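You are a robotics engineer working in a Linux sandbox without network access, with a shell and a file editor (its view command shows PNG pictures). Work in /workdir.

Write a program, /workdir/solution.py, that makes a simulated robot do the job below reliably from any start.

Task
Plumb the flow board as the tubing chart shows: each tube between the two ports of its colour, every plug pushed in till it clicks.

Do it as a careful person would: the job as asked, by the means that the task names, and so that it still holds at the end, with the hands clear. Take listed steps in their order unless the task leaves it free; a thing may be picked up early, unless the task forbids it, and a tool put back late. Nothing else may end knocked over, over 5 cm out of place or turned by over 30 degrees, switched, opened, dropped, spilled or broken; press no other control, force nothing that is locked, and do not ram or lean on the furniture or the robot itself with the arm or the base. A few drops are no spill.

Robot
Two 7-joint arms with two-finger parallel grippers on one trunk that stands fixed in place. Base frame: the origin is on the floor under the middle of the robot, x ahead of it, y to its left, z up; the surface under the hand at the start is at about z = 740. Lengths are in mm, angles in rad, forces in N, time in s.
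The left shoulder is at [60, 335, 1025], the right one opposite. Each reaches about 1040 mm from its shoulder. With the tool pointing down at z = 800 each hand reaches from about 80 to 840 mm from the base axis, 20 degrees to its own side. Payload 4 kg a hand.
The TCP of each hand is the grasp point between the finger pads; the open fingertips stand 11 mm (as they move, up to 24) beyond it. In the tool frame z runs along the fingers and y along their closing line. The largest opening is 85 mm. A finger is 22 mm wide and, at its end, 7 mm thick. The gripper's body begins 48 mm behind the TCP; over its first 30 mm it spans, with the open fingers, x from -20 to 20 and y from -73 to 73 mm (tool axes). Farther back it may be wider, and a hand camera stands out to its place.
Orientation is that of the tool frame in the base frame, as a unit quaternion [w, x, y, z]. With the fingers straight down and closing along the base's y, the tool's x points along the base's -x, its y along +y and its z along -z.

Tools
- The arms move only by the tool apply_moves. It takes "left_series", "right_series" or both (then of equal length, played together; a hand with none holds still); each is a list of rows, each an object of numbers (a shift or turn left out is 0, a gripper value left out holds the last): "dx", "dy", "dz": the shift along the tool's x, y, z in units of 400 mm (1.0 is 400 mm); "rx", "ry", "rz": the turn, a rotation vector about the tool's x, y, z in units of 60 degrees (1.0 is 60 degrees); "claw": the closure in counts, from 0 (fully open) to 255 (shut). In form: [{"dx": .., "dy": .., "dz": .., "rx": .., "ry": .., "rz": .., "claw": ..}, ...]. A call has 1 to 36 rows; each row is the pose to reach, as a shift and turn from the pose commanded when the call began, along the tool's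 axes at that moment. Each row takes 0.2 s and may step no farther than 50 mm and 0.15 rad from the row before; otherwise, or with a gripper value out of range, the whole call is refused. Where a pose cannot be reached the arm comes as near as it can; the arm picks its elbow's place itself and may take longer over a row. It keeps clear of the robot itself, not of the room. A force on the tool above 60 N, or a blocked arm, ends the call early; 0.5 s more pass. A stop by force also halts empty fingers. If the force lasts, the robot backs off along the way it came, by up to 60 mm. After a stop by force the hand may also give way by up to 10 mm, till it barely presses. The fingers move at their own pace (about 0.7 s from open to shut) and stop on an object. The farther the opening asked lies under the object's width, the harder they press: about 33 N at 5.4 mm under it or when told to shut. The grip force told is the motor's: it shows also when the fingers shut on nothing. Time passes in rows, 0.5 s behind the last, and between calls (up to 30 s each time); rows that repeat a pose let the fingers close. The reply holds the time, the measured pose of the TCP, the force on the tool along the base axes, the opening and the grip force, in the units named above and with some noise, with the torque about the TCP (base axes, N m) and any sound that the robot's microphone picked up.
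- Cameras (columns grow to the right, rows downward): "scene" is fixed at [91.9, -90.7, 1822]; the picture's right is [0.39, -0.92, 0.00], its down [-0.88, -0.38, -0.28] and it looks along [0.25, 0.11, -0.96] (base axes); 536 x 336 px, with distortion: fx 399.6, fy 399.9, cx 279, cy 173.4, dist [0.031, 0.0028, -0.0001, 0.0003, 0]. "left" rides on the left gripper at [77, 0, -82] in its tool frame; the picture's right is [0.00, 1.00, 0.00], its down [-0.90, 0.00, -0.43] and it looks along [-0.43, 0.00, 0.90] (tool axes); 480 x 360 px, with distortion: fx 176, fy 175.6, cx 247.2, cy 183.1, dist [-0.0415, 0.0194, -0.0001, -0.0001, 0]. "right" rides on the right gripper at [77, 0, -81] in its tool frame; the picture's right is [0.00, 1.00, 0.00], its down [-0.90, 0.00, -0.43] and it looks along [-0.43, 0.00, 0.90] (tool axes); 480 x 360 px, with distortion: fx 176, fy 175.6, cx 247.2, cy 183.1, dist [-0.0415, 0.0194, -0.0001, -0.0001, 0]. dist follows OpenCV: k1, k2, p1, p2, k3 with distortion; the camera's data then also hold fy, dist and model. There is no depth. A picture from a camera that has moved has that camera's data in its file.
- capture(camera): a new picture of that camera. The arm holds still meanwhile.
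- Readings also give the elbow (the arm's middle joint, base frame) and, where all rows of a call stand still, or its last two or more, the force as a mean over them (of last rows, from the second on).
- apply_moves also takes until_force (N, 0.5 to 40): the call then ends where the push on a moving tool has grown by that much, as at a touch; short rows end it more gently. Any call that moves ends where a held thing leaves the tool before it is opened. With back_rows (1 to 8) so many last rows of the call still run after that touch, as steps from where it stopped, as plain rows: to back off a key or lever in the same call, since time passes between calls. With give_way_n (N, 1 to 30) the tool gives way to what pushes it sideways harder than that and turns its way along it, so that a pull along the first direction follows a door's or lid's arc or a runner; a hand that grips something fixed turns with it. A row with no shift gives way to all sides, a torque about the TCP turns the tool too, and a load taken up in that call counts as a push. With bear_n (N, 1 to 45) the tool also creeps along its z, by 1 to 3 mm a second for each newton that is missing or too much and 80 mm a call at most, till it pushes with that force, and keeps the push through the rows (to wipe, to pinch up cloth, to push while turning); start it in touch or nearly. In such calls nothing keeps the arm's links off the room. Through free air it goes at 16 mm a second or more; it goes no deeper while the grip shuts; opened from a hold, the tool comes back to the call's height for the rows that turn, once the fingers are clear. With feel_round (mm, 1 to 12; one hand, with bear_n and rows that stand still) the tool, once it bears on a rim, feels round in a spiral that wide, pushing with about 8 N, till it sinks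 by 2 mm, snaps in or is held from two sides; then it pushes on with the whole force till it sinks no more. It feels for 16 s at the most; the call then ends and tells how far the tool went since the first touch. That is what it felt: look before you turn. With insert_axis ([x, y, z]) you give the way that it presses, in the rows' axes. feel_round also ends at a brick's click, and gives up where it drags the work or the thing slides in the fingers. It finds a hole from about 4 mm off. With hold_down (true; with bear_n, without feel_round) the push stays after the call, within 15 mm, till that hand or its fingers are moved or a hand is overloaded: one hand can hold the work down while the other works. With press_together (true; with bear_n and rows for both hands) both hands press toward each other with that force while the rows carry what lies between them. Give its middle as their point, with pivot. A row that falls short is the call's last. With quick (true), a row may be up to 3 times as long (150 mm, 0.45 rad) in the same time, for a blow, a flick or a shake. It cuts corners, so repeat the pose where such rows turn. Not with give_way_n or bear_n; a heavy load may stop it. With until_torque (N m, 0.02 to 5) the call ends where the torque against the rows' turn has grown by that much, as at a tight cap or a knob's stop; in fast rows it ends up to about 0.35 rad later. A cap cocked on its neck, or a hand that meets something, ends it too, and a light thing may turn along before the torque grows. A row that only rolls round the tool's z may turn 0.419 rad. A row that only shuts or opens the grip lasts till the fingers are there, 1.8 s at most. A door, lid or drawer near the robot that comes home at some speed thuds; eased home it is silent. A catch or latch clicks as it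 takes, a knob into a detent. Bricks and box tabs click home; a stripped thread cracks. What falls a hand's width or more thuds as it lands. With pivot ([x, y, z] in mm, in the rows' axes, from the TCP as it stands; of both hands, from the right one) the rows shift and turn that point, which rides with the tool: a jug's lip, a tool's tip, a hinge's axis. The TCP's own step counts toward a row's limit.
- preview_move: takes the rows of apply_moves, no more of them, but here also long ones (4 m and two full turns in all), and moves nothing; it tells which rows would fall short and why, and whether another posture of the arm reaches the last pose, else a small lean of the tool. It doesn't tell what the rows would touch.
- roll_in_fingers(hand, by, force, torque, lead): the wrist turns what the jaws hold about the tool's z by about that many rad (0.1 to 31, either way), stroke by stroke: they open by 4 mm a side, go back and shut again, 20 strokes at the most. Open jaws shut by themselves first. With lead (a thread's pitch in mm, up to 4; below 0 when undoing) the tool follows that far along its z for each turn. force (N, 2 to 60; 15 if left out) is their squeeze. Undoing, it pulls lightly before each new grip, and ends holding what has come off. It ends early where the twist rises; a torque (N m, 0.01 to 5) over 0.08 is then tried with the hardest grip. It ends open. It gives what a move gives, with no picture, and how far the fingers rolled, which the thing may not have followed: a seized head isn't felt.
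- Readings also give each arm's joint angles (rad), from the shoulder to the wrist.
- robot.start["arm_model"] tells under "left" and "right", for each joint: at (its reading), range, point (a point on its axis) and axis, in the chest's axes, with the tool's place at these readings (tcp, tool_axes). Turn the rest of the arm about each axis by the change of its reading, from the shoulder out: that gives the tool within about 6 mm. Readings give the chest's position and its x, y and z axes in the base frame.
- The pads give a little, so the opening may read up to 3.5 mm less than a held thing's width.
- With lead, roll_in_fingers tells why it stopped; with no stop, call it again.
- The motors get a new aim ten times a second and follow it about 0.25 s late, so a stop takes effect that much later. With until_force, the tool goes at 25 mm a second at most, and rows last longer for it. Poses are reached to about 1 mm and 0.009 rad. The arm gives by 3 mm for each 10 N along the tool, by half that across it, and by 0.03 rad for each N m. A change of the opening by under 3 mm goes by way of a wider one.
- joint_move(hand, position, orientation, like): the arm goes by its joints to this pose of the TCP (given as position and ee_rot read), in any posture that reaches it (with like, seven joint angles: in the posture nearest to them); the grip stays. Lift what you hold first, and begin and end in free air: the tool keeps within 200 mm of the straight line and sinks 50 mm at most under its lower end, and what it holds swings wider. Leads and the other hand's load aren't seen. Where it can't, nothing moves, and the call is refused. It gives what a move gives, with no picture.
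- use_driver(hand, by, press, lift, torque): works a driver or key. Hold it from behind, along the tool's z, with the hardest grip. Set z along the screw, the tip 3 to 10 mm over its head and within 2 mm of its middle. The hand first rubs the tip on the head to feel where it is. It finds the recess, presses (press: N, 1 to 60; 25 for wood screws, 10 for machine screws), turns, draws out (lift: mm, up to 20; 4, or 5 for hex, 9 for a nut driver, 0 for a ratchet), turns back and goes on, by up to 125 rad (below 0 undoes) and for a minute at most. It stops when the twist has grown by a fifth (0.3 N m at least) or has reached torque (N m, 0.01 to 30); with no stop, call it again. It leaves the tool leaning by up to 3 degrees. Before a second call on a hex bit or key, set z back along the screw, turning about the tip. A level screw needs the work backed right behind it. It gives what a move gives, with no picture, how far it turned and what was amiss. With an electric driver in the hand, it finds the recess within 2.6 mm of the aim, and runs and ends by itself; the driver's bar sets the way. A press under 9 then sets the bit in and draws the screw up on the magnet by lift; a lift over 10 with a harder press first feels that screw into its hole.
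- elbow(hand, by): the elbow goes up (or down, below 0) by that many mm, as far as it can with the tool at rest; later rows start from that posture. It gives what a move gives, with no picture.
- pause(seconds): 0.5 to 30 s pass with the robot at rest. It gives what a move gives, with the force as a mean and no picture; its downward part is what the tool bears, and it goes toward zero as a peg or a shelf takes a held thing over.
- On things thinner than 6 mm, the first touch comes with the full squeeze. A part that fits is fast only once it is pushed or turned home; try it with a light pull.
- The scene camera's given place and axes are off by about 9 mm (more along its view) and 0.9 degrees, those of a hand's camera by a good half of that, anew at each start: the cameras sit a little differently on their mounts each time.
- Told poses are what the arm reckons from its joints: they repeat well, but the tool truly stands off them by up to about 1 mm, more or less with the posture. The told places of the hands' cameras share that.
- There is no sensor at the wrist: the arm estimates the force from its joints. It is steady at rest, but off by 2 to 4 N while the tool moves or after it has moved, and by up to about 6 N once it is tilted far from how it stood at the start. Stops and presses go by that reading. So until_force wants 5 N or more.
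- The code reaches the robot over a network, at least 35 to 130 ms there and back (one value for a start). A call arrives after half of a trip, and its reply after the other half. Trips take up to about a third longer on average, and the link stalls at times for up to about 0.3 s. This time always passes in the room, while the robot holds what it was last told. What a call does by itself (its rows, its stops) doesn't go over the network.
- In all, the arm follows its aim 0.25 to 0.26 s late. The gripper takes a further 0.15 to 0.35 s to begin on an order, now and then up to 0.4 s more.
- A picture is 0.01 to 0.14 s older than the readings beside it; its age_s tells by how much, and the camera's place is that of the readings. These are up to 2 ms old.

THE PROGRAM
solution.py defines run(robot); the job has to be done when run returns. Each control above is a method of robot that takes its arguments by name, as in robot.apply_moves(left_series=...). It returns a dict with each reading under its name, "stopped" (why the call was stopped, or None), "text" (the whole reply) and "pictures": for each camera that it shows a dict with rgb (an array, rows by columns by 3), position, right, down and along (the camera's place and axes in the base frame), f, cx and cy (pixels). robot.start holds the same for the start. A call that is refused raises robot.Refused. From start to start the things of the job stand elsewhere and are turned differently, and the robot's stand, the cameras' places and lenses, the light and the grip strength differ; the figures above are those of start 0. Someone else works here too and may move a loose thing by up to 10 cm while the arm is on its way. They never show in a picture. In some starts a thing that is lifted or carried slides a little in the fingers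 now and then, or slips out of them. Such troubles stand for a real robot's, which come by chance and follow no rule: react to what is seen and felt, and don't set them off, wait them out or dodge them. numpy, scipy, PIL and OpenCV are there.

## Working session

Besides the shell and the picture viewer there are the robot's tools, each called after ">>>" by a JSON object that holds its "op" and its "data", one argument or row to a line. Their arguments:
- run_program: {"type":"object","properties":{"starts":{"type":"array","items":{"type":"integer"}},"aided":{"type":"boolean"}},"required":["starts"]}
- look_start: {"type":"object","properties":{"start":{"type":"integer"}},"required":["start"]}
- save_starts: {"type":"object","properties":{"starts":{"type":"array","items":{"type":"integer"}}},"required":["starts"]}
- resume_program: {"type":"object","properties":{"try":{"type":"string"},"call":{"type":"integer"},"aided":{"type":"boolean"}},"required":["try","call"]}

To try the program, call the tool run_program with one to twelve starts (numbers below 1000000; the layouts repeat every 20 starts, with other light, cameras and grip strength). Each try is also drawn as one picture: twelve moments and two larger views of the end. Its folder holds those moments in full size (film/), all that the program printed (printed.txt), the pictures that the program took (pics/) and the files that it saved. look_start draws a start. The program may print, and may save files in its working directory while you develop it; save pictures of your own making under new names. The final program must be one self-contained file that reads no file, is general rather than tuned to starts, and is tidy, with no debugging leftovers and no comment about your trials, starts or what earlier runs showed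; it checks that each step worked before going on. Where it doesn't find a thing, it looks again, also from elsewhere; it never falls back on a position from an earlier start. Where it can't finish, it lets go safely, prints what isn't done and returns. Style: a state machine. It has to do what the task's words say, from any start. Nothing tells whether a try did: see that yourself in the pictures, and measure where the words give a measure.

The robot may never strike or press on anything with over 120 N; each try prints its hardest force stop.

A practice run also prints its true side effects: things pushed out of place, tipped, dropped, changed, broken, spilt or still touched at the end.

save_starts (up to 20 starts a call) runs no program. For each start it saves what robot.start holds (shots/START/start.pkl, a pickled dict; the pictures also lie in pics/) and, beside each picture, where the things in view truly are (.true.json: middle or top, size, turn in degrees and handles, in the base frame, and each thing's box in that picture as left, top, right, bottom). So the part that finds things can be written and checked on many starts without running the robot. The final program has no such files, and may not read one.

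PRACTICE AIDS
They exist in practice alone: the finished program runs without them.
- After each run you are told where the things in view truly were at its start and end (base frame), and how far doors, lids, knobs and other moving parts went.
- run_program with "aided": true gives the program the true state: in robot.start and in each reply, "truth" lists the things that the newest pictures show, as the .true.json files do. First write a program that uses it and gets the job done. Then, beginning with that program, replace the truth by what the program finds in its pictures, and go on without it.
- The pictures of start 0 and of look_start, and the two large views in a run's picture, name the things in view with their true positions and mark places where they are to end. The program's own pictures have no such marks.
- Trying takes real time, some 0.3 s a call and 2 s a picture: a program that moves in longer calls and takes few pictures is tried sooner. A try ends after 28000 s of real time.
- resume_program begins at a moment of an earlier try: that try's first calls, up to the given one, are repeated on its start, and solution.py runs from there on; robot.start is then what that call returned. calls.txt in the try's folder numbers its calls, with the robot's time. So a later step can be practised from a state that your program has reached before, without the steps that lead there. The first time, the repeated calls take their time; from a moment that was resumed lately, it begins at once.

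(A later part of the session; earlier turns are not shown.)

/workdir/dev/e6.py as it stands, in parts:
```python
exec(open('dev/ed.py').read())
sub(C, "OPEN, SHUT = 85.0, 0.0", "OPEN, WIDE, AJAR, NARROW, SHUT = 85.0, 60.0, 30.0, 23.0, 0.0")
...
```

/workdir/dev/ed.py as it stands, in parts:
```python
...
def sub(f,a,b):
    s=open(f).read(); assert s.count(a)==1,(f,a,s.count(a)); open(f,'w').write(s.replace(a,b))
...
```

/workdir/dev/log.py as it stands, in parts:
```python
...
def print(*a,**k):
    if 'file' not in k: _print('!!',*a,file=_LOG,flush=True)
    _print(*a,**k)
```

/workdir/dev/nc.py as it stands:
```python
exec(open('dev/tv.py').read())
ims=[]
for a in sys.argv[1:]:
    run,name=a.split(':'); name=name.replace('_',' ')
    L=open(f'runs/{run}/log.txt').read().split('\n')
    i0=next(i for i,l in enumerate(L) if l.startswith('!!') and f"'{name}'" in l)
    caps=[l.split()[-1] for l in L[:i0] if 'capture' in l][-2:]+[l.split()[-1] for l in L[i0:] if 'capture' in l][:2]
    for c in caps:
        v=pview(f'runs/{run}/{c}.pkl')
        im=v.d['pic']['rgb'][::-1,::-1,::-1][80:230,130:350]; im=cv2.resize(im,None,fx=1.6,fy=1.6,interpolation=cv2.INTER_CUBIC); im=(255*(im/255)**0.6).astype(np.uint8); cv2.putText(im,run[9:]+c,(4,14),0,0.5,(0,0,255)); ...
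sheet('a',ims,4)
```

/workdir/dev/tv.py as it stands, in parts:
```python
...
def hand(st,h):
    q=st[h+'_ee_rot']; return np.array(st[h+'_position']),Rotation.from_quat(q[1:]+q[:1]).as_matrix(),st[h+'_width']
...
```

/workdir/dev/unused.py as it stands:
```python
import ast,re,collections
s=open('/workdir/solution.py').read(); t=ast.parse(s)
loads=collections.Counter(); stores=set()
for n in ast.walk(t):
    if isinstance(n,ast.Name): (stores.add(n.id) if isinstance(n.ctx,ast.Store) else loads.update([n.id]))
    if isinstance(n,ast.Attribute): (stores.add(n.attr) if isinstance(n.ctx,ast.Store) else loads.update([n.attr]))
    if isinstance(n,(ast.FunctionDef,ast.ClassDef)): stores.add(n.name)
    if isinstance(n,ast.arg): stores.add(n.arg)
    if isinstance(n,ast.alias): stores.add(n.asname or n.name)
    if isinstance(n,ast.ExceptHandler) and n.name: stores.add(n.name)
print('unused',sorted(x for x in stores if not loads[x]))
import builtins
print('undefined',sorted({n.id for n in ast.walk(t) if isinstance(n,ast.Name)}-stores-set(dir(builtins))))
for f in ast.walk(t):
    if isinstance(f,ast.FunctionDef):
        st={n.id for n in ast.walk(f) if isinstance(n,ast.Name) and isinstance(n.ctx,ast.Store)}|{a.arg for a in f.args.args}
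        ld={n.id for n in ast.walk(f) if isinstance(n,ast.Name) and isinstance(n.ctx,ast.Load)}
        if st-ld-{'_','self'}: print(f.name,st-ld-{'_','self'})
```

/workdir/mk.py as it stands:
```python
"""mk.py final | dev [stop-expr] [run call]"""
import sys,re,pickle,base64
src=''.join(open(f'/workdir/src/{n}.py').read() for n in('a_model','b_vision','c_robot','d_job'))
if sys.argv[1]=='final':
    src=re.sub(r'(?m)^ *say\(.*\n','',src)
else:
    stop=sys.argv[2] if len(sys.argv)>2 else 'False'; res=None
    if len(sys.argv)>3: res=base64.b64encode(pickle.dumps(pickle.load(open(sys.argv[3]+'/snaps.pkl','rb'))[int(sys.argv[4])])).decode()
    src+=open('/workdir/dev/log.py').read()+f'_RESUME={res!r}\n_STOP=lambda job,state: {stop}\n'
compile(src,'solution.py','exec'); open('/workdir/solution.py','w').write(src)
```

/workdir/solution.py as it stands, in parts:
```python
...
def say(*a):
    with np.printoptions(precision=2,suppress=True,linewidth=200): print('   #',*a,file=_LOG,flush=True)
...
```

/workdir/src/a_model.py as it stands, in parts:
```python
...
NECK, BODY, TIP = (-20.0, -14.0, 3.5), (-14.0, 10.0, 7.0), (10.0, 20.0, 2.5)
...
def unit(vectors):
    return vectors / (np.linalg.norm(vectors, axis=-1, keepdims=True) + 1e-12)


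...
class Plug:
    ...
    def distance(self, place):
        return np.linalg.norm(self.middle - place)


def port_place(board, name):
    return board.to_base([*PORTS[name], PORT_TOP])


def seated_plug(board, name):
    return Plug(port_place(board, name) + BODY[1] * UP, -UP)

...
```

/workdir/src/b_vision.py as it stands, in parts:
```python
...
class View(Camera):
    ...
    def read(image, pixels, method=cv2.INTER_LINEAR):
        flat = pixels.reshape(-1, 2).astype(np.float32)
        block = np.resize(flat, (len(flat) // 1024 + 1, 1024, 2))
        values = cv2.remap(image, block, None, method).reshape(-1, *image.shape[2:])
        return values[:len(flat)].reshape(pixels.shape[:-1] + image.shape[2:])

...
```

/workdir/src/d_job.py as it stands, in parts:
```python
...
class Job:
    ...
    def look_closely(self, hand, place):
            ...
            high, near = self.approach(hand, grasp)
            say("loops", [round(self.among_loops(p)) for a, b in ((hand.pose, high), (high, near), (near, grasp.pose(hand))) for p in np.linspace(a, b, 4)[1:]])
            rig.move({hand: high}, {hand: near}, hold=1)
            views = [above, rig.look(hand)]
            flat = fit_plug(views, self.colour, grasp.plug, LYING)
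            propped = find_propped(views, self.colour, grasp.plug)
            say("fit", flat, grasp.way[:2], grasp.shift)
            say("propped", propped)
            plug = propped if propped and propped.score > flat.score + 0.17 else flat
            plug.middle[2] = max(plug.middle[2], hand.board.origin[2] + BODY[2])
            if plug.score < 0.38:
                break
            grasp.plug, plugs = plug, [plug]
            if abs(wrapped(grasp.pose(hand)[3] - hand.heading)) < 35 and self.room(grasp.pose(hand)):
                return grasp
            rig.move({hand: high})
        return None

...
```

>>> {"op": "run_program", "data": {
  "starts": [674,703,682,704,629,639,622,662,708,715,637,681]
}}

```text
start 674: the program ran to its end; ended at 594 s after 332 calls; force stops 0; side effects: none; picture: runs/070_start674/film.png
truly, at the start (base frame, mm): red tube middle [329.0, -314.0, 742.0]; red tube plug middle [243.0, -271.0, 747.0], turned 83.0 degrees; red tube plug middle [235.0, -336.0, 747.0], turned 83.0 degrees; yellow tube middle [498.0, -268.0, 743.0]; yellow tube plug middle [491.0, -110.0, 747.0], turned -3.0 degrees; yellow tube plug middle [504.0, -426.0, 747.0], turned -89.0 degrees; blue tube middle [491.0, -329.0, 744.0]; blue tube plug middle [397.0, -304.0, 747.0], turned -92.0 degrees; blue tube plug middle [402.0, -370.0, 747.0], turned -72.0 degrees; green tube middle [425.0, 362.0, 743.0]; green tube plug middle [328.0, 365.0, 747.0], turned 106.0 degrees; green tube plug middle [348.0, 302.0, 747.0], turned 106.0 degrees; black tube middle [400.0, 224.0, 743.0]; black tube plug middle [306.0, 249.0, 747.0], turned 93.0 degrees; black tube plug middle [311.0, 183.0, 747.0], turned 93.0 degrees; tubing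 chart middle [646.0, -66.0, 873.0], turned -92.0 degrees
truly, at the end (base frame, mm): red tube middle [375.0, 56.0, 880.0]; red tube plug middle [394.0, 77.0, 795.0], turned 84.0 degrees; red tube plug middle [329.0, 16.0, 796.0], turned -71.0 degrees; yellow tube middle [341.0, -31.0, 807.0]; yellow tube plug middle [375.0, 14.0, 795.0], turned 91.0 degrees; yellow tube plug middle [375.0, -32.0, 797.0], turned -112.0 degrees; blue tube middle [398.0, -24.0, 804.0]; blue tube plug middle [328.0, -31.0, 795.0], turned 82.0 degrees; blue tube plug middle [420.0, -84.0, 795.0], turned -71.0 degrees; green tube middle [370.0, -213.0, 870.0]; green tube plug middle [343.0, -147.0, 796.0], turned 72.0 degrees; green tube plug middle [417.0, -209.0, 795.0], turned -95.0 degrees; black tube middle [308.0, -168.0, 877.0]; black tube plug middle [291.0, -101.0, 795.0], turned 70.0 degrees; black tube plug middle [342.0, -192.0, 795.0], turned -95.0 degrees; flow board middle [360.0, -62.0, 762.0], turned -91.0 degrees
All tubes are plumbed as the chart shows.

start 703: the program ran to its end; ended at 592 s after 336 calls; force stops 0; side effects: none; picture: runs/070_start703/film.png
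truly, at the start (base frame, mm): red tube middle [410.0, -332.0, 743.0]; red tube plug middle [312.0, -330.0, 747.0], turned 107.0 degrees; red tube plug middle [333.0, -392.0, 747.0], turned 106.0 degrees; yellow tube middle [472.0, -330.0, 743.0]; yellow tube plug middle [486.0, -173.0, 747.0], turned -8.0 degrees; yellow tube plug middle [456.0, -488.0, 747.0], turned -4.0 degrees; blue tube middle [452.0, -465.0, 746.0]; blue tube plug middle [400.0, -421.0, 747.0], turned 89.0 degrees; blue tube plug middle [401.0, -487.0, 747.0], turned 88.0 degrees; green tube middle [447.0, 288.0, 743.0]; green tube plug middle [364.0, 340.0, 747.0], turned 76.0 degrees; green tube plug middle [350.0, 275.0, 747.0], turned 76.0 degrees; black tube middle [443.0, 189.0, 743.0]; black tube plug middle [346.0, 198.0, 747.0], turned 102.0 degrees; black tube plug middle [362.0, 134.0, 747.0], turned 103.0 degrees; tubing chart middle [640.0, -125.0, 873.0], turned -80.0 degrees
truly, at the end (base frame, mm): red tube middle [340.0, 24.0, 879.0]; red tube plug middle [376.0, 30.0, 795.0], turned 95.0 degrees; red tube plug middle [308.0, -28.0, 795.0], turned -69.0 degrees; yellow tube middle [331.0, -75.0, 833.0]; yellow tube plug middle [354.0, -32.0, 795.0], turned 43.0 degrees; yellow tube plug middle [351.0, -78.0, 795.0], turned -38.0 degrees; blue tube middle [313.0, -99.0, 829.0]; blue tube plug middle [393.0, -133.0, 795.0], turned -70.0 degrees; blue tube plug middle [304.0, -75.0, 795.0], turned 43.0 degrees; green tube middle [339.0, -255.0, 874.0]; green tube plug middle [313.0, -191.0, 795.0], turned 72.0 degrees; green tube plug middle [383.0, -257.0, 795.0], turned -94.0 degrees; black tube middle [282.0, -209.0, 878.0]; black tube plug middle [264.0, -142.0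, 795.0], turned 70.0 degrees; black tube plug middle [309.0, -236.0, 795.0], turned -84.0 degrees; flow board middle [335.0, -108.0, 762.0], turned -95.0 degrees
All tubes are plumbed as the chart shows.

start 682: the program ran to its end; ended at 603 s after 342 calls; force stops 0; side effects: none; picture: runs/070_start682/film.png
truly, at the start (base frame, mm): red tube middle [559.0, -309.0, 744.0]; red tube plug middle [463.0, -290.0, 747.0], turned 98.0 degrees; red tube plug middle [473.0, -355.0, 747.0], turned 103.0 degrees; yellow tube middle [576.0, -371.0, 743.0]; yellow tube plug middle [573.0, -213.0, 747.0], turned 89.0 degrees; yellow tube plug middle [579.0, -529.0, 747.0], turned 178.0 degrees; blue tube middle [479.0, -414.0, 743.0]; blue tube plug middle [392.0, -371.0, 747.0], turned 81.0 degrees; blue tube plug middle [384.0, -436.0, 747.0], turned 81.0 degrees; green tube middle [555.0, 361.0, 743.0]; green tube plug middle [458.0, 367.0, 747.0], turned 104.0 degrees; green tube plug middle [476.0, 304.0, 747.0], turned 104.0 degrees; black tube middle [524.0, 244.0, 743.0]; black tube plug middle [427.0, 255.0, 747.0], turned 101.0 degrees; black tube plug middle [442.0, 191.0, 747.0], turned 101.0 degrees; flow board middle [439.0, -67.0, 762.0], turned -94.0 degrees
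truly, at the end (base frame, mm): red tube middle [415.0, 73.0, 804.0]; red tube plug middle [478.0, 71.0, 795.0], turned -114.0 degrees; red tube plug middle [411.0, 12.0, 795.0], turned 7.0 degrees; yellow tube middle [431.0, -14.0, 830.0]; yellow tube plug middle [458.0, 9.0, 796.0], turned 74.0 degrees; yellow tube plug middle [454.0, -36.0, 795.0], turned -69.0 degrees; blue tube middle [481.0, -22.0, 810.0]; blue tube plug middle [408.0, -34.0, 795.0], turned 92.0 degrees; blue tube plug middle [498.0, -90.0, 796.0], turned -71.0 degrees; green tube middle [420.0, -220.0, 855.0]; green tube plug middle [490.0, -215.0, 795.0], turned -55.0 degrees; green tube plug middle [419.0, -150.0, 795.0], turned 70.0 degrees; black tube middle [366.0, -182.0, 863.0]; black tube plug middle [369.0, -102.0, 795.0], turned 71.0 degrees; black tube plug middle [416.0, -196.0, 795.0], turned -91.0 degrees; tubing chart middle [726.0, -170.0, 873.0], turned -93.0 degrees
All tubes are plumbed as the chart shows.

start 704: the program ran to its end; ended at 655 s after 368 calls; force stops 0; side effects: none; picture: runs/070_start704/film.png
truly, at the start (base frame, mm): red tube middle [494.0, -227.0, 744.0]; red tube plug middle [396.0, -233.0, 747.0], turned 110.0 degrees; red tube plug middle [423.0, -293.0, 747.0], turned -172.0 degrees; yellow tube middle [542.0, -231.0, 743.0]; yellow tube plug middle [554.0, -74.0, 747.0], turned -4.0 degrees; yellow tube plug middle [525.0, -388.0, 747.0], turned 168.0 degrees; blue tube middle [393.0, -307.0, 743.0]; blue tube plug middle [296.0, -318.0, 747.0], turned 114.0 degrees; blue tube plug middle [325.0, -378.0, 747.0], turned 114.0 degrees; green tube middle [447.0, 356.0, 743.0]; green tube plug middle [365.0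, 408.0, 747.0], turned 76.0 degrees; green tube plug middle [350.0, 344.0, 747.0], turned 76.0 degrees; black tube middle [477.0, 209.0, 743.0]; black tube plug middle [399.0, 269.0, 747.0], turned 70.0 degrees; black tube plug middle [379.0, 206.0, 747.0], turned 75.0 degrees; tubing chart middle [684.0, -6.0, 873.0], turned -88.0 degrees
truly, at the end (base frame, mm): red tube middle [374.0, 118.0, 880.0]; red tube plug middle [403.0, 134.0, 795.0], turned 95.0 degrees; red tube plug middle [347.0, 65.0, 796.0], turned -69.0 degrees; yellow tube middle [361.0, 42.0, 819.0]; yellow tube plug middle [393.0, 69.0, 796.0], turned 76.0 degrees; yellow tube plug middle [398.0, 24.0, 796.0], turned -71.0 degrees; blue tube middle [425.0, 38.0, 806.0]; blue tube plug middle [352.0, 19.0, 795.0], turned 98.0 degrees; blue tube plug middle [450.0, -22.0, 796.0], turned -73.0 degrees; green tube middle [417.0, -153.0, 872.0]; green tube plug middle [382.0, -94.0, 795.0], turned 71.0 degrees; green tube plug middle [462.0, -146.0, 795.0], turned -89.0 degrees; black tube middle [388.0, -77.0, 804.0]; black tube plug middle [324.0, -55.0, 795.0], turned 57.0 degrees; black tube plug middle [386.0, -139.0, 795.0], turned -98.0 degrees; flow board middle [388.0, -8.0, 762.0], turned -84.0 degrees
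plug_in (red): the plug didn't click in the port 'injector 1'
All tubes are plumbed as the chart shows.

start 629: the program ran to its end; ended at 648 s after 370 calls; force stops 0; side effects: none; picture: runs/070_start629/film.png
truly, at the start (base frame, mm): red tube middle [476.0, -229.0, 743.0]; red tube plug middle [379.0, -243.0, 747.0], turned 117.0 degrees; red tube plug middle [411.0, -304.0, 747.0], turned -152.0 degrees; yellow tube middle [568.0, -289.0, 743.0]; yellow tube plug middle [525.0, -139.0, 747.0], turned 27.0 degrees; yellow tube plug middle [576.0, -445.0, 747.0], turned -5.0 degrees; blue tube middle [418.0, -320.0, 743.0]; blue tube plug middle [323.0, -345.0, 747.0], turned 122.0 degrees; blue tube plug middle [360.0, -399.0, 747.0], turned 122.0 degrees; green tube middle [493.0, 259.0, 744.0]; green tube plug middle [411.0, 311.0, 747.0], turned 76.0 degrees; green tube plug middle [396.0, 246.0, 747.0], turned 84.0 degrees; black tube middle [418.0, 246.0, 743.0]; black tube plug middle [333.0, 295.0, 747.0], turned 78.0 degrees; black tube plug middle [321.0, 230.0, 747.0], turned 78.0 degrees; flow board middle [371.0, 4.0, 762.0], turned -94.0 degrees
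truly, at the end (base frame, mm): red tube middle [391.0, 112.0, 879.0]; red tube plug middle [410.0, 142.0, 795.0], turned 85.0 degrees; red tube plug middle [343.0, 83.0, 795.0], turned -70.0 degrees; yellow tube middle [360.0, 18.0, 826.0]; yellow tube plug middle [386.0, 34.0, 795.0], turned -96.0 degrees; yellow tube plug middle [389.0, 80.0, 796.0], turned 100.0 degrees; blue tube middle [413.0, 49.0, 812.0]; blue tube plug middle [340.0, 37.0, 795.0], turned 95.0 degrees; blue tube plug middle [430.0, -20.0, 795.0], turned -69.0 degrees; green tube middle [416.0, -87.0, 808.0]; green tube plug middle [351.0, -80.0, 795.0], turned 23.0 degrees; green tube plug middle [422.0, -145.0, 795.0], turned -85.0 degrees; black tube middle [319.0, -99.0, 878.0]; black tube plug middle [301.0, -32.0, 795.0], turned 71.0 degrees; black tube plug middle [348.0, -125.0, 795.0], turned -90.0 degrees; flow board middle [371.0, 4.0, 762.0], turned -94.0 degrees
All tubes are plumbed as the chart shows.

start 639: the program ran to its end; ended at 691 s after 377 calls; force stops 0; side effects: none; picture: runs/070_start639/film.png
truly, at the start (base frame, mm): red tube middle [458.0, -204.0, 743.0]; red tube plug middle [365.0, -174.0, 747.0], turned 90.0 degrees; red tube plug middle [367.0, -240.0, 747.0], turned 90.0 degrees; yellow tube middle [604.0, -213.0, 743.0]; yellow tube plug middle [585.0, -56.0, 747.0], turned 4.0 degrees; yellow tube plug middle [623.0, -370.0, 747.0], turned -177.0 degrees; blue tube middle [543.0, -341.0, 743.0]; blue tube plug middle [456.0, -296.0, 747.0], turned 80.0 degrees; blue tube plug middle [448.0, -361.0, 747.0], turned 80.0 degrees; green tube middle [562.0, 393.0, 743.0]; green tube plug middle [496.0, 465.0, 747.0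], turned 60.0 degrees; green tube plug middle [465.0, 407.0, 747.0], turned 60.0 degrees; black tube middle [450.0, 306.0, 743.0]; black tube plug middle [360.0, 344.0, 747.0], turned 85.0 degrees; black tube plug middle [357.0, 278.0, 747.0], turned 85.0 degrees; flow board middle [458.0, 51.0, 762.0], turned -89.0 degrees
truly, at the end (base frame, mm): red tube middle [454.0, 177.0, 881.0]; red tube plug middle [486.0, 191.0, 796.0], turned 92.0 degrees; red tube plug middle [424.0, 127.0, 795.0], turned -70.0 degrees; yellow tube middle [455.0, 59.0, 832.0]; yellow tube plug middle [470.0, 128.0, 796.0], turned 33.0 degrees; yellow tube plug middle [470.0, 82.0, 795.0], turned -43.0 degrees; blue tube middle [495.0, 95.0, 808.0]; blue tube plug middle [424.0, 81.0, 795.0], turned 92.0 degrees; blue tube plug middle [518.0, 31.0, 795.0], turned -69.0 degrees; green tube middle [475.0, -97.0, 871.0]; green tube plug middle [444.0, -34.0, 795.0], turned 70.0 degrees; green tube plug middle [519.0, -94.0, 795.0], turned -90.0 degrees; black tube middle [407.0, -59.0, 876.0]; black tube plug middle [390.0, 10.0, 795.0], turned 70.0 degrees; black tube plug middle [444.0, -80.0, 795.0], turned -96.0 degrees; tubing chart middle [748.0, -77.0, 873.0], turned -101.0 degrees
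plug_in (green): the plug slipped from the right hand
plug_in (blue): the plug slipped from the left hand
All tubes are plumbed as the chart shows.

start 622: the program ran to its end; ended at 753 s after 426 calls; force stops 0; side effects: none; picture: runs/070_start622/film.png
truly, at the start (base frame, mm): red tube middle [559.0, -309.0, 744.0]; red tube plug middle [463.0, -290.0, 747.0], turned 98.0 degrees; red tube plug middle [473.0, -355.0, 747.0], turned 103.0 degrees; yellow tube middle [576.0, -371.0, 743.0]; yellow tube plug middle [573.0, -213.0, 747.0], turned 89.0 degrees; yellow tube plug middle [579.0, -529.0, 747.0], turned 178.0 degrees; blue tube middle [479.0, -414.0, 743.0]; blue tube plug middle [392.0, -371.0, 747.0], turned 81.0 degrees; blue tube plug middle [384.0, -436.0, 747.0], turned 81.0 degrees; green tube middle [555.0, 361.0, 743.0]; green tube plug middle [458.0, 367.0, 747.0], turned 104.0 degrees; green tube plug middle [476.0, 304.0, 747.0], turned 104.0 degrees; black tube middle [524.0, 244.0, 743.0]; black tube plug middle [427.0, 255.0, 747.0], turned 101.0 degrees; black tube plug middle [442.0, 191.0, 747.0], turned 101.0 degrees; flow board middle [439.0, -67.0, 762.0], turned -94.0 degrees
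truly, at the end (base frame, mm): red tube middle [408.0, 75.0, 818.0]; red tube plug middle [478.0, 71.0, 795.0], turned -117.0 degrees; red tube plug middle [411.0, 12.0, 795.0], turned 33.0 degrees; yellow tube middle [433.0, -13.0, 825.0]; yellow tube plug middle [457.0, 9.0, 797.0], turned 76.0 degrees; yellow tube plug middle [454.0, -36.0, 795.0], turned -68.0 degrees; blue tube middle [480.0, -23.0, 809.0]; blue tube plug middle [408.0, -34.0, 795.0], turned 90.0 degrees; blue tube plug middle [498.0, -90.0, 795.0], turned -70.0 degrees; green tube middle [410.0, -187.0, 815.0]; green tube plug middle [490.0, -215.0, 795.0], turned -46.0 degrees; green tube plug middle [419.0, -150.0, 795.0], turned 123.0 degrees; black tube middle [384.0, -172.0, 877.0]; black tube plug middle [369.0, -102.0, 795.0], turned 72.0 degrees; black tube plug middle [416.0, -196.0, 795.0], turned -89.0 degrees; tubing chart middle [726.0, -170.0, 873.0], turned -93.0 degrees
plug_in (green): the plug didn't click in the port 'cell in'
plug_in (green): the plug didn't click in the port 'cell in'
All tubes are plumbed as the chart shows.

start 662: the program ran to its end; ended at 622 s after 359 calls; force stops 0; side effects: none; picture: runs/070_start662/film.png
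truly, at the start (base frame, mm): red tube middle [559.0, -309.0, 744.0]; red tube plug middle [463.0, -290.0, 747.0], turned 98.0 degrees; red tube plug middle [473.0, -355.0, 747.0], turned 103.0 degrees; yellow tube middle [576.0, -371.0, 743.0]; yellow tube plug middle [573.0, -213.0, 747.0], turned 89.0 degrees; yellow tube plug middle [579.0, -529.0, 747.0], turned 178.0 degrees; blue tube middle [479.0, -414.0, 743.0]; blue tube plug middle [392.0, -371.0, 747.0], turned 81.0 degrees; blue tube plug middle [384.0, -436.0, 747.0], turned 81.0 degrees; green tube middle [555.0, 361.0, 743.0]; green tube plug middle [458.0, 367.0, 747.0], turned 104.0 degrees; green tube plug middle [476.0, 304.0, 747.0], turned 104.0 degrees; black tube middle [524.0, 244.0, 743.0]; black tube plug middle [427.0, 255.0, 747.0], turned 101.0 degrees; black tube plug middle [442.0, 191.0, 747.0], turned 101.0 degrees; tubing chart middle [726.0, -170.0, 873.0], turned -93.0 degrees
truly, at the end (base frame, mm): red tube middle [476.0, 24.0, 811.0]; red tube plug middle [478.0, 71.0, 795.0], turned 95.0 degrees; red tube plug middle [411.0, 12.0, 795.0], turned -24.0 degrees; yellow tube middle [435.0, -13.0, 832.0]; yellow tube plug middle [457.0, 9.0, 795.0], turned 72.0 degrees; yellow tube plug middle [454.0, -37.0, 796.0], turned -70.0 degrees; blue tube middle [481.0, -25.0, 805.0]; blue tube plug middle [408.0, -34.0, 795.0], turned 92.0 degrees; blue tube plug middle [498.0, -91.0, 796.0], turned -72.0 degrees; green tube middle [454.0, -207.0, 877.0]; green tube plug middle [418.0, -150.0, 796.0], turned 71.0 degrees; green tube plug middle [490.0, -215.0, 795.0], turned -77.0 degrees; black tube middle [388.0, -170.0, 877.0]; black tube plug middle [369.0, -102.0, 795.0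], turned 71.0 degrees; black tube plug middle [416.0, -196.0, 795.0], turned -88.0 degrees; tubing chart middle [726.0, -170.0, 873.0], turned -93.0 degrees
All tubes are plumbed as the chart shows.

start 708: the program ran to its end; ended at 584 s after 337 calls; force stops 0; side effects: none; picture: runs/070_start708/film.png
truly, at the start (base frame, mm): red tube middle [422.0, -266.0, 743.0]; red tube plug middle [336.0, -219.0, 747.0], turned 79.0 degrees; red tube plug middle [327.0, -284.0, 747.0], turned 78.0 degrees; yellow tube middle [490.0, -226.0, 744.0]; yellow tube plug middle [459.0, -71.0, 747.0], turned 9.0 degrees; yellow tube plug middle [522.0, -381.0, 747.0], turned -86.0 degrees; blue tube middle [502.0, -326.0, 743.0]; blue tube plug middle [413.0, -340.0, 747.0], turned 119.0 degrees; blue tube plug middle [423.0, -388.0, 747.0], turned 109.0 degrees; green tube middle [384.0, 368.0, 743.0]; green tube plug middle [314.0, 437.0, 747.0], turned 63.0 degrees; green tube plug middle [287.0, 377.0, 747.0], turned 63.0 degrees; black tube middle [343.0, 268.0, 743.0]; black tube plug middle [248.0, 291.0, 747.0], turned 94.0 degrees; black tube plug middle [255.0, 226.0, 747.0], turned 94.0 degrees; tubing chart middle [651.0, -28.0, 873.0], turned -80.0 degrees
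truly, at the end (base frame, mm): red tube middle [331.0, 137.0, 879.0]; red tube plug middle [364.0, 146.0, 795.0], turned 94.0 degrees; red tube plug middle [300.0, 85.0, 796.0], turned -70.0 degrees; yellow tube middle [317.0, 67.0, 820.0]; yellow tube plug middle [346.0, 83.0, 795.0], turned 71.0 degrees; yellow tube plug middle [346.0, 37.0, 795.0], turned -70.0 degrees; blue tube middle [325.0, 22.0, 812.0]; blue tube plug middle [392.0, -15.0, 795.0], turned -178.0 degrees; blue tube plug middle [300.0, 38.0, 795.0], turned 67.0 degrees; green tube middle [343.0, -142.0, 872.0]; green tube plug middle [316.0, -78.0, 795.0], turned 71.0 degrees; green tube plug middle [390.0, -140.0, 795.0], turned -96.0 degrees; black tube middle [281.0, -100.0, 878.0]; black tube plug middle [263.0, -32.0, 796.0], turned 71.0 degrees; black tube plug middle [315.0, -123.0, 795.0], turned -93.0 degrees; tubing chart middle [651.0, -28.0, 873.0], turned -80.0 degrees
All tubes are plumbed as the chart shows.

start 715: the program ran to its end; ended at 579 s after 329 calls; force stops 0; side effects: none; picture: runs/070_start715/film.png
truly, at the start (base frame, mm): red tube middle [397.0, -241.0, 743.0]; red tube plug middle [317.0, -185.0, 747.0], turned 73.0 degrees; red tube plug middle [300.0, -248.0, 747.0], turned 73.0 degrees; yellow tube middle [477.0, -224.0, 743.0]; yellow tube plug middle [469.0, -67.0, 747.0], turned 0.0 degrees; yellow tube plug middle [486.0, -382.0, 747.0], turned 180.0 degrees; blue tube middle [339.0, -398.0, 743.0]; blue tube plug middle [271.0, -328.0, 747.0], turned 62.0 degrees; blue tube plug middle [242.0, -387.0, 747.0], turned 62.0 degrees; green tube middle [421.0, 352.0, 743.0]; green tube plug middle [361.0, 429.0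, 747.0], turned 56.0 degrees; green tube plug middle [326.0, 373.0, 747.0], turned 56.0 degrees; black tube middle [342.0, 295.0, 743.0]; black tube plug middle [253.0, 335.0, 747.0], turned 83.0 degrees; black tube plug middle [247.0, 270.0, 747.0], turned 83.0 degrees; flow board middle [321.0, 52.0, 762.0], turned -93.0 degrees
truly, at the end (base frame, mm): red tube middle [326.0, 179.0, 880.0]; red tube plug middle [359.0, 190.0, 795.0], turned 94.0 degrees; red tube plug middle [292.0, 130.0, 795.0], turned -69.0 degrees; yellow tube middle [315.0, 94.0, 820.0]; yellow tube plug middle [338.0, 128.0, 795.0], turned 58.0 degrees; yellow tube plug middle [336.0, 81.0, 795.0], turned -53.0 degrees; blue tube middle [300.0, 16.0, 820.0]; blue tube plug middle [380.0, 28.0, 795.0], turned -69.0 degrees; blue tube plug middle [290.0, 84.0, 795.0], turned 47.0 degrees; green tube middle [328.0, -96.0, 872.0]; green tube plug middle [301.0, -32.0, 795.0], turned 72.0 degrees; green tube plug middle [373.0, -97.0, 795.0], turned -94.0 degrees; black tube middle [265.0, -52.0, 877.0]; black tube plug middle [251.0, 16.0, 795.0], turned 70.0 degrees; black tube plug middle [299.0, -77.0, 795.0], turned -98.0 degrees; flow board middle [321.0, 52.0, 762.0], turned -93.0 degrees
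All tubes are plumbed as the chart shows.

start 637: the program ran to its end; ended at 642 s after 343 calls; force stops 0; side effects: none; picture: runs/070_start637/film.png
truly, at the start (base frame, mm): red tube middle [496.0, -171.0, 744.0]; red tube plug middle [398.0, -163.0, 747.0], turned 105.0 degrees; red tube plug middle [415.0, -227.0, 747.0], turned 105.0 degrees; yellow tube middle [517.0, -213.0, 743.0]; yellow tube plug middle [521.0, -55.0, 747.0], turned 81.0 degrees; yellow tube plug middle [513.0, -371.0, 747.0], turned 176.0 degrees; blue tube middle [398.0, -337.0, 743.0]; blue tube plug middle [301.0, -329.0, 747.0], turned 103.0 degrees; blue tube plug middle [318.0, -392.0, 747.0], turned 103.0 degrees; green tube middle [472.0, 435.0, 743.0]; green tube plug middle [375.0, 450.0, 747.0], turned 99.0 degrees; green tube plug middle [388.0, 385.0, 747.0], turned 99.0 degrees; black tube middle [529.0, 323.0, 743.0]; black tube plug middle [433.0, 343.0, 747.0], turned 96.0 degrees; black tube plug middle [442.0, 278.0, 747.0], turned 96.0 degrees; tubing chart middle [709.0, -76.0, 873.0], turned -79.0 degrees
truly, at the end (base frame, mm): red tube middle [393.0, 134.0, 877.0]; red tube plug middle [415.0, 191.0, 795.0], turned -152.0 degrees; red tube plug middle [354.0, 125.0, 796.0], turned 127.0 degrees; yellow tube middle [384.0, 102.0, 815.0]; yellow tube plug middle [400.0, 127.0, 795.0], turned 73.0 degrees; yellow tube plug middle [403.0, 81.0, 795.0], turned -68.0 degrees; blue tube middle [374.0, 14.0, 817.0]; blue tube plug middle [452.0, 32.0, 795.0], turned -71.0 degrees; blue tube plug middle [356.0, 79.0, 795.0], turned 47.0 degrees; green tube middle [414.0, -94.0, 874.0]; green tube plug middle [379.0, -36.0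, 795.0], turned 72.0 degrees; green tube plug middle [457.0, -93.0, 795.0], turned -84.0 degrees; black tube middle [346.0, -59.0, 877.0]; black tube plug middle [324.0, 7.0, 795.0], turned 71.0 degrees; black tube plug middle [381.0, -81.0, 795.0], turned -92.0 degrees; tubing chart middle [709.0, -76.0, 873.0], turned -79.0 degrees
All tubes are plumbed as the chart shows.

start 681: the program ran to its end; ended at 608 s after 338 calls; force stops 0; side effects: none; picture: runs/070_start681/film.png
truly, at the start (base frame, mm): red tube middle [532.0, -277.0, 744.0]; red tube plug middle [441.0, -242.0, 747.0], turned -94.0 degrees; red tube plug middle [439.0, -306.0, 747.0], turned -75.0 degrees; yellow tube middle [577.0, -278.0, 744.0]; yellow tube plug middle [537.0, -125.0, 747.0], turned 15.0 degrees; yellow tube plug middle [610.0, -432.0, 747.0], turned -167.0 degrees; blue tube middle [392.0, -321.0, 742.0]; blue tube plug middle [291.0, -295.0, 747.0], turned 118.0 degrees; blue tube plug middle [328.0, -350.0, 747.0], turned 122.0 degrees; green tube middle [417.0, 403.0, 743.0]; green tube plug middle [324.0, 433.0, 747.0], turned 90.0 degrees; green tube plug middle [326.0, 367.0, 747.0], turned 90.0 degrees; black tube middle [505.0, 244.0, 743.0]; black tube plug middle [414.0, 280.0, 747.0], turned 86.0 degrees; black tube plug middle [413.0, 214.0, 747.0], turned 86.0 degrees; flow board middle [392.0, -3.0, 762.0], turned -89.0 degrees
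truly, at the end (base frame, mm): red tube middle [395.0, 118.0, 881.0]; red tube plug middle [420.0, 137.0, 795.0], turned 86.0 degrees; red tube plug middle [358.0, 73.0, 796.0], turned -71.0 degrees; yellow tube middle [377.0, 44.0, 830.0]; yellow tube plug middle [404.0, 73.0, 795.0], turned 78.0 degrees; yellow tube plug middle [405.0, 27.0, 796.0], turned -71.0 degrees; blue tube middle [422.0, 25.0, 808.0]; blue tube plug middle [358.0, 27.0, 795.0], turned 12.0 degrees; blue tube plug middle [452.0, -23.0, 795.0], turned -70.0 degrees; green tube middle [407.0, -153.0, 871.0]; green tube plug middle [378.0, -89.0, 795.0], turned 70.0 degrees; green tube plug middle [454.0, -148.0, 795.0], turned -93.0 degrees; black tube middle [381.0, -73.0, 801.0]; black tube plug middle [325.0, -45.0, 795.0], turned 11.0 degrees; black tube plug middle [379.0, -134.0, 795.0], turned -83.0 degrees; flow board middle [392.0, -3.0, 762.0], turned -89.0 degrees
All tubes are plumbed as the chart shows.
```

```bash
cd /workdir && cp -r src src_v14 && python mk.py final && cp solution.py final_v14.py; grep -n "say(" src/d_job.py | cut -c1-150; for d in runs/070_*; do echo "$d hang: $(grep '# hanging' $d/log.txt | sed -E 's/.*score=np.float64\(([0-9.]{4}).*/\1/; s/.*None.*/None/' | tr '\n' ' ') | now: $(grep '# now' $d/log.txt | sed -E 's/.*score=np.float64\(([0-9.]{3,4}).*/\1/' | tr '\n' ' ') | snaps $(grep -c 'snap' $d/log.txt) pops $(grep -c 'pop' $d/log.txt) thud $(grep -c thud $d/log.txt)"; done; grep -h "# calib" runs/070_*/log.txt | awk '{print $NF}' | sort -n | tail -3; sed -n '/PICK_UP green/,/PLUG_IN green/p' runs/070_start622/log.txt | grep -E "#|==" | cut -c1-230 | head -20
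```

```text
146:            say("snag", force, len(steps), hand.position - start[:3], rig.look(hand).focal)
167:        say("follow", seen.origin, seen.yaw, quality, quality_here / quality, moved)
182:            say("board", board.origin, board.yaw, quality)
210:            say("calibrated", board.origin, board.yaw, mount[:3], np.degrees(mount[3:]), error, len(sightings))
227:            say("chart", self.chart.origin, self.chart.yaw, quality, self.routes)
281:        say("choices", [(p.middle.round(), p.score.round(2)) for p in plugs], [(g.plug.middle.round(), g.way[:2], g.shift, round(g.merit, 2)) for 
311:            say("loops", [round(self.among_loops(p)) for a, b in ((hand.pose, high), (high, near), (near, grasp.pose(hand))) for p in np.linspace(
316:            say("fit", flat, grasp.way[:2], grasp.shift)
317:            say("propped", propped)
343:        say("held", hand.plug, hand.ready)
346:        say(rig.look(hand).focal)
385:            say("hanging", plug, place)
412:            say("now", plug, now, across, now.distance(plug.middle))
421:        say("held", hand.plug, hand.ready)
423:        say(rig.look(hand).focal)
501:        say("rings", {name: place - port_place(hand.board, name) for name, place in rings.items()})
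518:        say("above", hand.tip - port)
521:            say(rig.look(hand).focal)
524:            say("felt", hand.tip - port)
533:            say("press", hand.tip - port, hand.position[2] - aim)
538:        say("pushed", hand.tip - port, rig.heard["snap"] - snaps)
606:        say(rig.look(hand).focal)
622:        say(rig.look(hand).focal)
runs/070_start622 hang: 0.82 0.91 0.47 0.75 0.60 0.69 0.83  | now: 0.91 0.83 0.56 0.89 0.79 0.84 0.91  | snaps 11 pops 1 thud 0
runs/070_start629 hang: 0.85 0.88 0.73 0.84 0.71 0.75 0.85  | now: 0.93 0.91 0.79 0.91 0.71 0.95 0.91  | snaps 10 pops 0 thud 0
runs/070_start637 hang: 0.88 0.84 0.77 0.64 0.72 0.67  | now: 0.83 0.71 0.89 0.78 0.90 0.82  | snaps 10 pops 0 thud 0
runs/070_start639 hang: 0.90 0.84 0.87 0.77 0.77 0.74 0.86 0.77  | now: 0.91 0.91 0.87 0.95 0.95 0.91 0.91 0.95  | snaps 10 pops 0 thud 0
runs/070_start662 hang: 0.95 0.88 0.84 0.86 0.88 0.74  | now: 0.99 0.91 0.87 0.99 0.83 0.87  | snaps 10 pops 0 thud 0
runs/070_start674 hang: 0.82 0.94 0.88 0.77 0.79  | now: 0.95 0.95 0.91 0.95 0.90  | snaps 10 pops 0 thud 0
runs/070_start681 hang: 0.91 0.62 0.92 0.74 0.74 0.76  | now: 0.91 0.80 0.87 0.70 0.91 0.99  | snaps 10 pops 0 thud 0
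runs/070_start682 hang: 0.86 0.84 0.81 0.84 0.92 0.79  | now: 0.94 0.99 0.97 0.99 0.87 0.83  | snaps 10 pops 0 thud 0
runs/070_start703 hang: 0.84 0.84 0.76 0.79 0.82  | now: 0.87 0.95 0.82 0.91 0.95  | snaps 10 pops 0 thud 0
runs/070_start704 hang: 0.87 0.73 0.90 0.83 0.74 0.85  | now: 0.95 0.72 0.87 0.89 0.99 0.82  | snaps 10 pops 0 thud 0
runs/070_start708 hang: 0.73 0.75 0.81 0.63 0.50 0.79  | now: 0.95 0.87 0.98 0.81 0.99 0.91  | snaps 10 pops 0 thud 0
runs/070_start715 hang: 0.76 0.85 0.69 0.68 0.70  | now: 0.98 0.91 0.92 0.95 0.99  | snaps 10 pops 0 thud 0
6
6
6
== PICK_UP green after call 92
   # follow [440.19 -66.95 740.  ] -92.34028636849001 0.7425624540455302 0.9927645734761532 5.315885440953955
   # choices [(array([459., 367., 747.]), np.float64(0.76))] [(array([459., 367., 747.]), (1, -48), 0, np.float64(0.96))]
   # choices [(array([478., 304., 746.]), np.float64(0.68))] [(array([478., 304., 746.]), (1, -48), 0, np.float64(0.94))]
   # choices [(array([477., 303., 746.]), np.float64(0.75)), (array([459., 366., 746.]), np.float64(0.66))] [(array([477., 303., 746.]), (1, -48), 0, np.float64(0.91))]
   # loops [0, 0, 0, 0, 0, 0, 0, 0, 0]
   # fit Plug(middle=array([476.19, 302.72, 746.14]), axis=array([-0.95, -0.26,  0.16]), score=np.float64(0.7885143122757917)) (1, -48) 0
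   # propped Plug(middle=array([476.1 , 302.61, 745.88]), axis=array([-0.96, -0.25,  0.15]), score=np.float64(0.7888059991147263))
   # held Plug(middle=array([-1.62, -0.  , 24.54]), axis=array([0.78, 0.  , 0.62]), score=0.0) True
   # 176.0
== CATCH green after call 107
   # stirred 38
   # stirred 0
   # hanging Plug(middle=array([437.18,  59.29, 973.67]), axis=array([ 0.03,  0.06, -1.  ]), score=np.float64(0.9163602602324997)) [430.  50. 975.]
   # now Plug(middle=array([437.18,  59.29, 973.67]), axis=array([ 0.03,  0.06, -1.  ]), score=np.float64(0.9163602602324997)) Plug(middle=array([437.29,  59.71, 973.69]), axis=array([ 0.02,  0.07, -1.  ]), score=np.float64(0.8324
   # held Plug(middle=array([ 4.05,  0.  , 20.57]), axis=array([0.62, 0.  , 0.79]), score=0.0) True
   # 176.0
== PLUG_IN green after call 121
```

```bash
cd /workdir && python dev/nc.py 070_start622:cell_in 070_start704:injector_1
```

```text
(no output)
```

View /workdir/v/a.png

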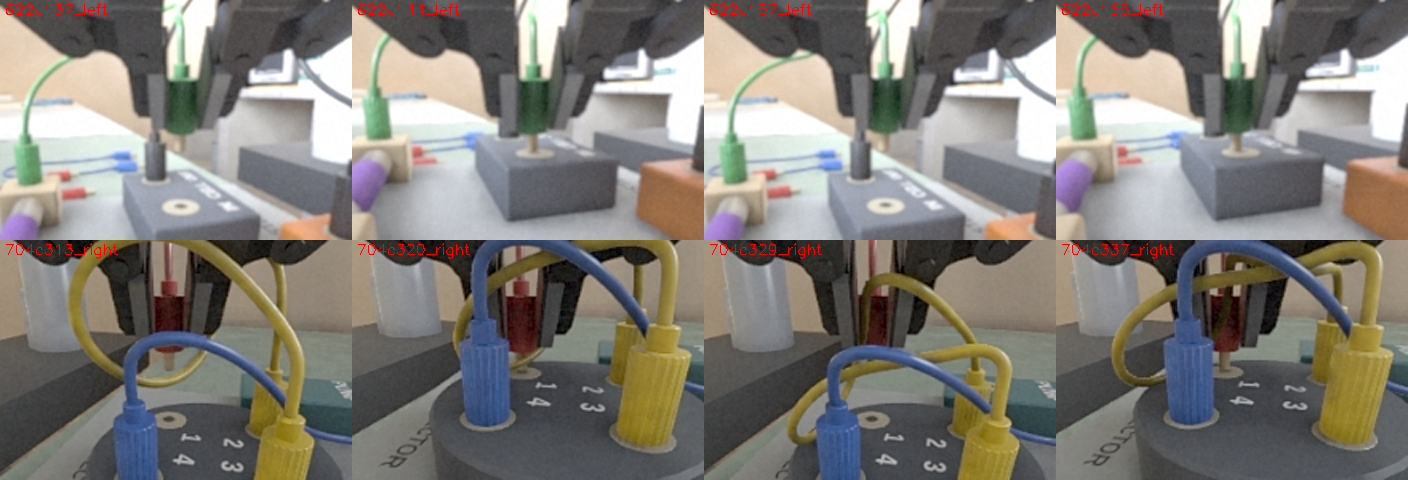

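```bash
cd /workdir && cat > dev/tilts.py <<'E'
import re,glob,numpy as np
def P(s):
    m=re.findall(r'array\(\[(.*?)\]\)',s); sc=re.search(r'score=(?:np.float64\()?([0-9.]+)',s)
    return ([np.array([float(x) for x in a.split(',')]) for a in m]+[float(sc.group(1))]) if m else None
Z=[]
for f in sorted(glob.glob('runs/05[89]_*/log.txt')+glob.glob('runs/06[12]_*/log.txt')+glob.glob('runs/07*/log.txt')):
    L=open(f).read().split('\n')
    for i,l in enumerate(L):
        if l.startswith('== PICK_UP'): col=l.split()[2]
        if l.startswith('   # fit'):
            a=P(l); b=P(L[i+1]); Z.append((a[1][2],a[0][2]))
            used=b and b[2]>a[2]+.17
            if abs(a[1][2])>0.045 or used:
                end=next((k for k in range(i+2,len(L)) if L[k].startswith('== CHOOSE')),len(L))
                ev=[x[3:] for x in L[i:end] if x.startswith('!!')]; felt=sum('# felt' in x for x in L[i:end]); sw=any('== SWAP' in x for x in L[i:end])
                print(f[5:17],col,L[i-1].split()[0],'flat',a[0][2],a[1][2],round(a[2],2),'prop',b and (b[0][2].item(),b[1][2].item(),round(b[2],2)),'USED'*bool(used),l[l.rfind('))')+3:],'swap'*sw,'felt',felt,len(ev))
Z=np.array(Z); print(len(Z),np.percentile(Z,[0,2,10,50,90,98,100],axis=0).T)
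E
python dev/tilts.py
```

```text
058_start406 red 274 flat 746.11 -0.05 0.96 prop (745.41, -0.07, 0.94)  (1, -48) 0  felt 0 0
059_start414 yellow 369 flat 755.43 0.0 0.35 prop (751.76, -0.48, 0.62) USED (-1, 0) -30  felt 0 1
059_start414 yellow 374 flat 751.75 -0.48 0.54 prop (751.72, -0.49, 0.55)  (-1, -25) -30  felt 0 1
059_start414 yellow 393 flat 748.49 -0.13 0.79 prop (748.42, -0.13, 0.79)  (-1, 0) 0 swap felt 0 0
059_start421 green 116 flat 746.35 0.11 0.87 prop (746.75, 0.09, 0.85)  (1, -48) 0  felt 0 0
061_start434 yellow 222 flat 748.18 -0.12 0.73 prop (748.01, -0.13, 0.74)  (-1, 0) 0 swap felt 1 0
070_start622 green 102 flat 746.14 0.16 0.79 prop (745.88, 0.15, 0.79)  (1, -48) 0 swap felt 2 2
304 [[-4.800000e-01 -3.000000e-02 -1.000000e-02  0.000000e+00  1.000000e-02
   2.000000e-02  1.600000e-01]
 [ 7.409500e+02  7.445054e+02  7.458800e+02  7.471600e+02  7.484470e+02
   7.494076e+02  7.554300e+02]]
```

```bash
cd /workdir && cat > /tmp/e.py <<'E'
exec(open('dev/ed.py').read())
sub(D,'''            plug = propped if propped and propped.score > flat.score + 0.17 else flat
            plug.middle[2] = max(plug.middle[2], hand.board.origin[2] + BODY[2])
''','''            plug = propped if propped and propped.score > flat.score + 0.17 else flat
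            plug = plug.above(hand.board.origin[2])
''')
sub(A,'''        return np.linalg.norm(self.middle - place)
''','''        return np.linalg.norm(self.middle - place)

    def above(self, table_z):
        """The plug, raised and levelled as far as it would otherwise sink into the table."""
        gap = max(self.middle[2] - BODY[2] - table_z, 0)
        slope = np.clip(self.axis[2], -gap / BODY[1], -gap / BODY[0])
        middle = np.append(self.middle[:2], table_z + BODY[2] + gap)
        return Plug(middle, unit(np.append(self.axis[:2], slope)), self.score)
''')
E
python /tmp/e.py; grep -n "plug.above" -B6 -A8 src/d_job.py | cut -c1-140; sed -n '/PICK_UP black/,/PLUG_IN black/p' runs/062_start456/log.txt | grep -E "# (fit|prop|held|choices)|until_force|g4" | cut -c1-230 | head -8; python dev/nc.py 062_start456:waste
```

```text
313-            views = [above, rig.look(hand)]
314-            flat = fit_plug(views, self.colour, grasp.plug, LYING)
315-            propped = find_propped(views, self.colour, grasp.plug)
316-            say("fit", flat, grasp.way[:2], grasp.shift)
317-            say("propped", propped)
318-            plug = propped if propped and propped.score > flat.score + 0.17 else flat
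319:            plug = plug.above(hand.board.origin[2])
320-            if plug.score < 0.38:
321-                break
322-            grasp.plug, plugs = plug, [plug]
323-            if abs(wrapped(grasp.pose(hand)[3] - hand.heading)) < 35 and self.room(grasp.pose(hand)):
324-                return grasp
325-            rig.move({hand: high})
326-        return None
327-
   # choices [(array([350., 119., 747.]), np.float64(0.79))] [(array([350., 119., 747.]), (1, -48), 0, np.float64(0.96))]
   # choices [(array([388., 173., 747.]), np.float64(0.69))] [(array([388., 173., 747.]), (1, -48), 0, np.float64(0.95))]
   # choices [(array([ 500., -184.,  765.]), np.float64(0.41))] []
   # choices [(array([ 408., -186.,  764.]), np.float64(0.35))] []
   # choices [(array([ 480., -744.,  748.]), np.float64(0.33))] []
   # choices [(array([ 405., -744.,  748.]), np.float64(0.32))] []
   # choices [(array([ 640., -745.,  748.]), np.float64(0.31))] []
   # choices [(array([352., 119., 748.]), np.float64(0.28))] [(array([352., 119., 748.]), (1, -48), 0, np.float64(0.54))]
```

View /workdir/v/a.png

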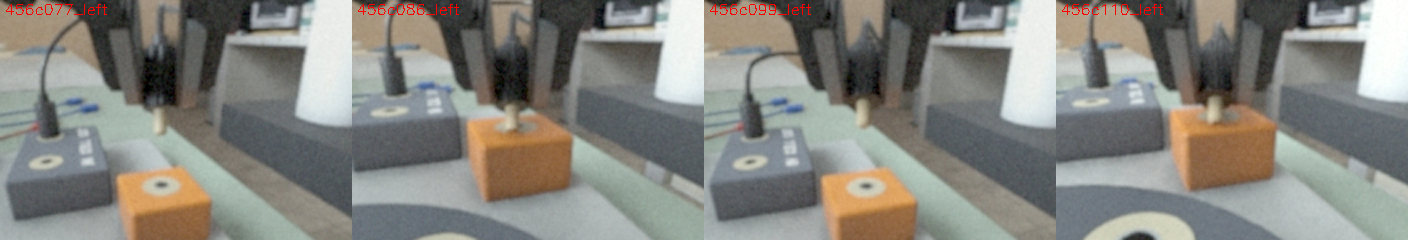

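```bash
cd /workdir && cp -r src src_v15 && python mk.py final && cp solution.py final_v15.py && python dev/unused.py; awk 'length>120' solution.py; grep -c "say(" solution.py; diff final_v13.py final_v15.py; python - <<'E'
import solution as s, numpy as np
for z,a in ((746.1,.16),(748.2,-.12),(751.7,-.48),(764,.3),(741,0)): print(s.Plug(np.array([1,2,z]),np.array([np.sqrt(1-a*a),0,a]),.5).above(740))
E
```

```text
unused ['_', 'catch', 'check', 'choose_tube', 'find_board', 'finish', 'pick_up', 'plug_in', 'press_again', 'put_down', 'recover', 'run', 'seek_board', 'swap', 'unplug']
undefined []
0
52a53,55
> # The colours of the dots on its ports, as shares of the paper's colour.
> INKS = {"red": (0.73, 0.25, 0.23), "yellow": (0.92, 0.77, 0.22), "green": (0.31, 0.60, 0.34),
>         "blue": (0.24, 0.38, 0.75), "black": (0.23, 0.21, 0.19)}
140a144,150
>     def above(self, table_z):
>         """The plug, raised and levelled as far as it would otherwise sink into the table."""
>         gap = max(self.middle[2] - BODY[2] - table_z, 0)
>         slope = np.clip(self.axis[2], -gap / BODY[1], -gap / BODY[0])
>         middle = np.append(self.middle[:2], table_z + BODY[2] + gap)
>         return Plug(middle, unit(np.append(self.axis[:2], slope)), self.score)
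> 
423c433
<     white = np.percentile(paper, 70, axis=0).astype(np.float32)
---
>     white = np.percentile(paper, 70, axis=0) + 1
427,430c437,439
<         rgb = view.sample(view.rgb, places[None]) * 200 / white
<         votes = {colour: np.median(likeness(rgb, colour, 130)) for colour in COLOURS}
<         colour = max(votes, key=votes.get)
<         if votes[colour] < 0.3 or view.sample(view.free, places).min() < 1:
---
>         dot = np.median(view.sample(view.rgb, places), axis=0) / white
>         (best, colour), (second, _) = sorted((np.linalg.norm(dot - INKS[ink]), ink) for ink in INKS)[:2]
>         if best > 0.7 * second or view.sample(view.free, places).min() < 1:
1024c1033,1034
<             board, quality = find_pattern(views, False, guesses)
---
>             fits = [find_pattern(some, False, guesses) for some in (views, views[1:])]  # an arm may block the scene
>             board, quality = max(fits, key=lambda fit: fit[1])
1155c1165
<             plug.middle[2] = max(plug.middle[2], hand.board.origin[2] + BODY[2])
---
>             plug = plug.above(hand.board.origin[2])
Plug(middle=array([  1.,   2., 747.]), axis=array([ 1.,  0., -0.]), score=0.5)
Plug(middle=array([  1. ,   2. , 748.2]), axis=array([ 0.99277389,  0.        , -0.12      ]), score=0.5)
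Plug(middle=array([  1. ,   2. , 751.7]), axis=array([ 0.88146544,  0.        , -0.47224853]), score=0.5)
Plug(middle=array([  1.,   2., 764.]), axis=array([0.9539392, 0.       , 0.3      ]), score=0.5)
Plug(middle=array([  1.,   2., 747.]), axis=array([1., 0., 0.]), score=0.5)
```

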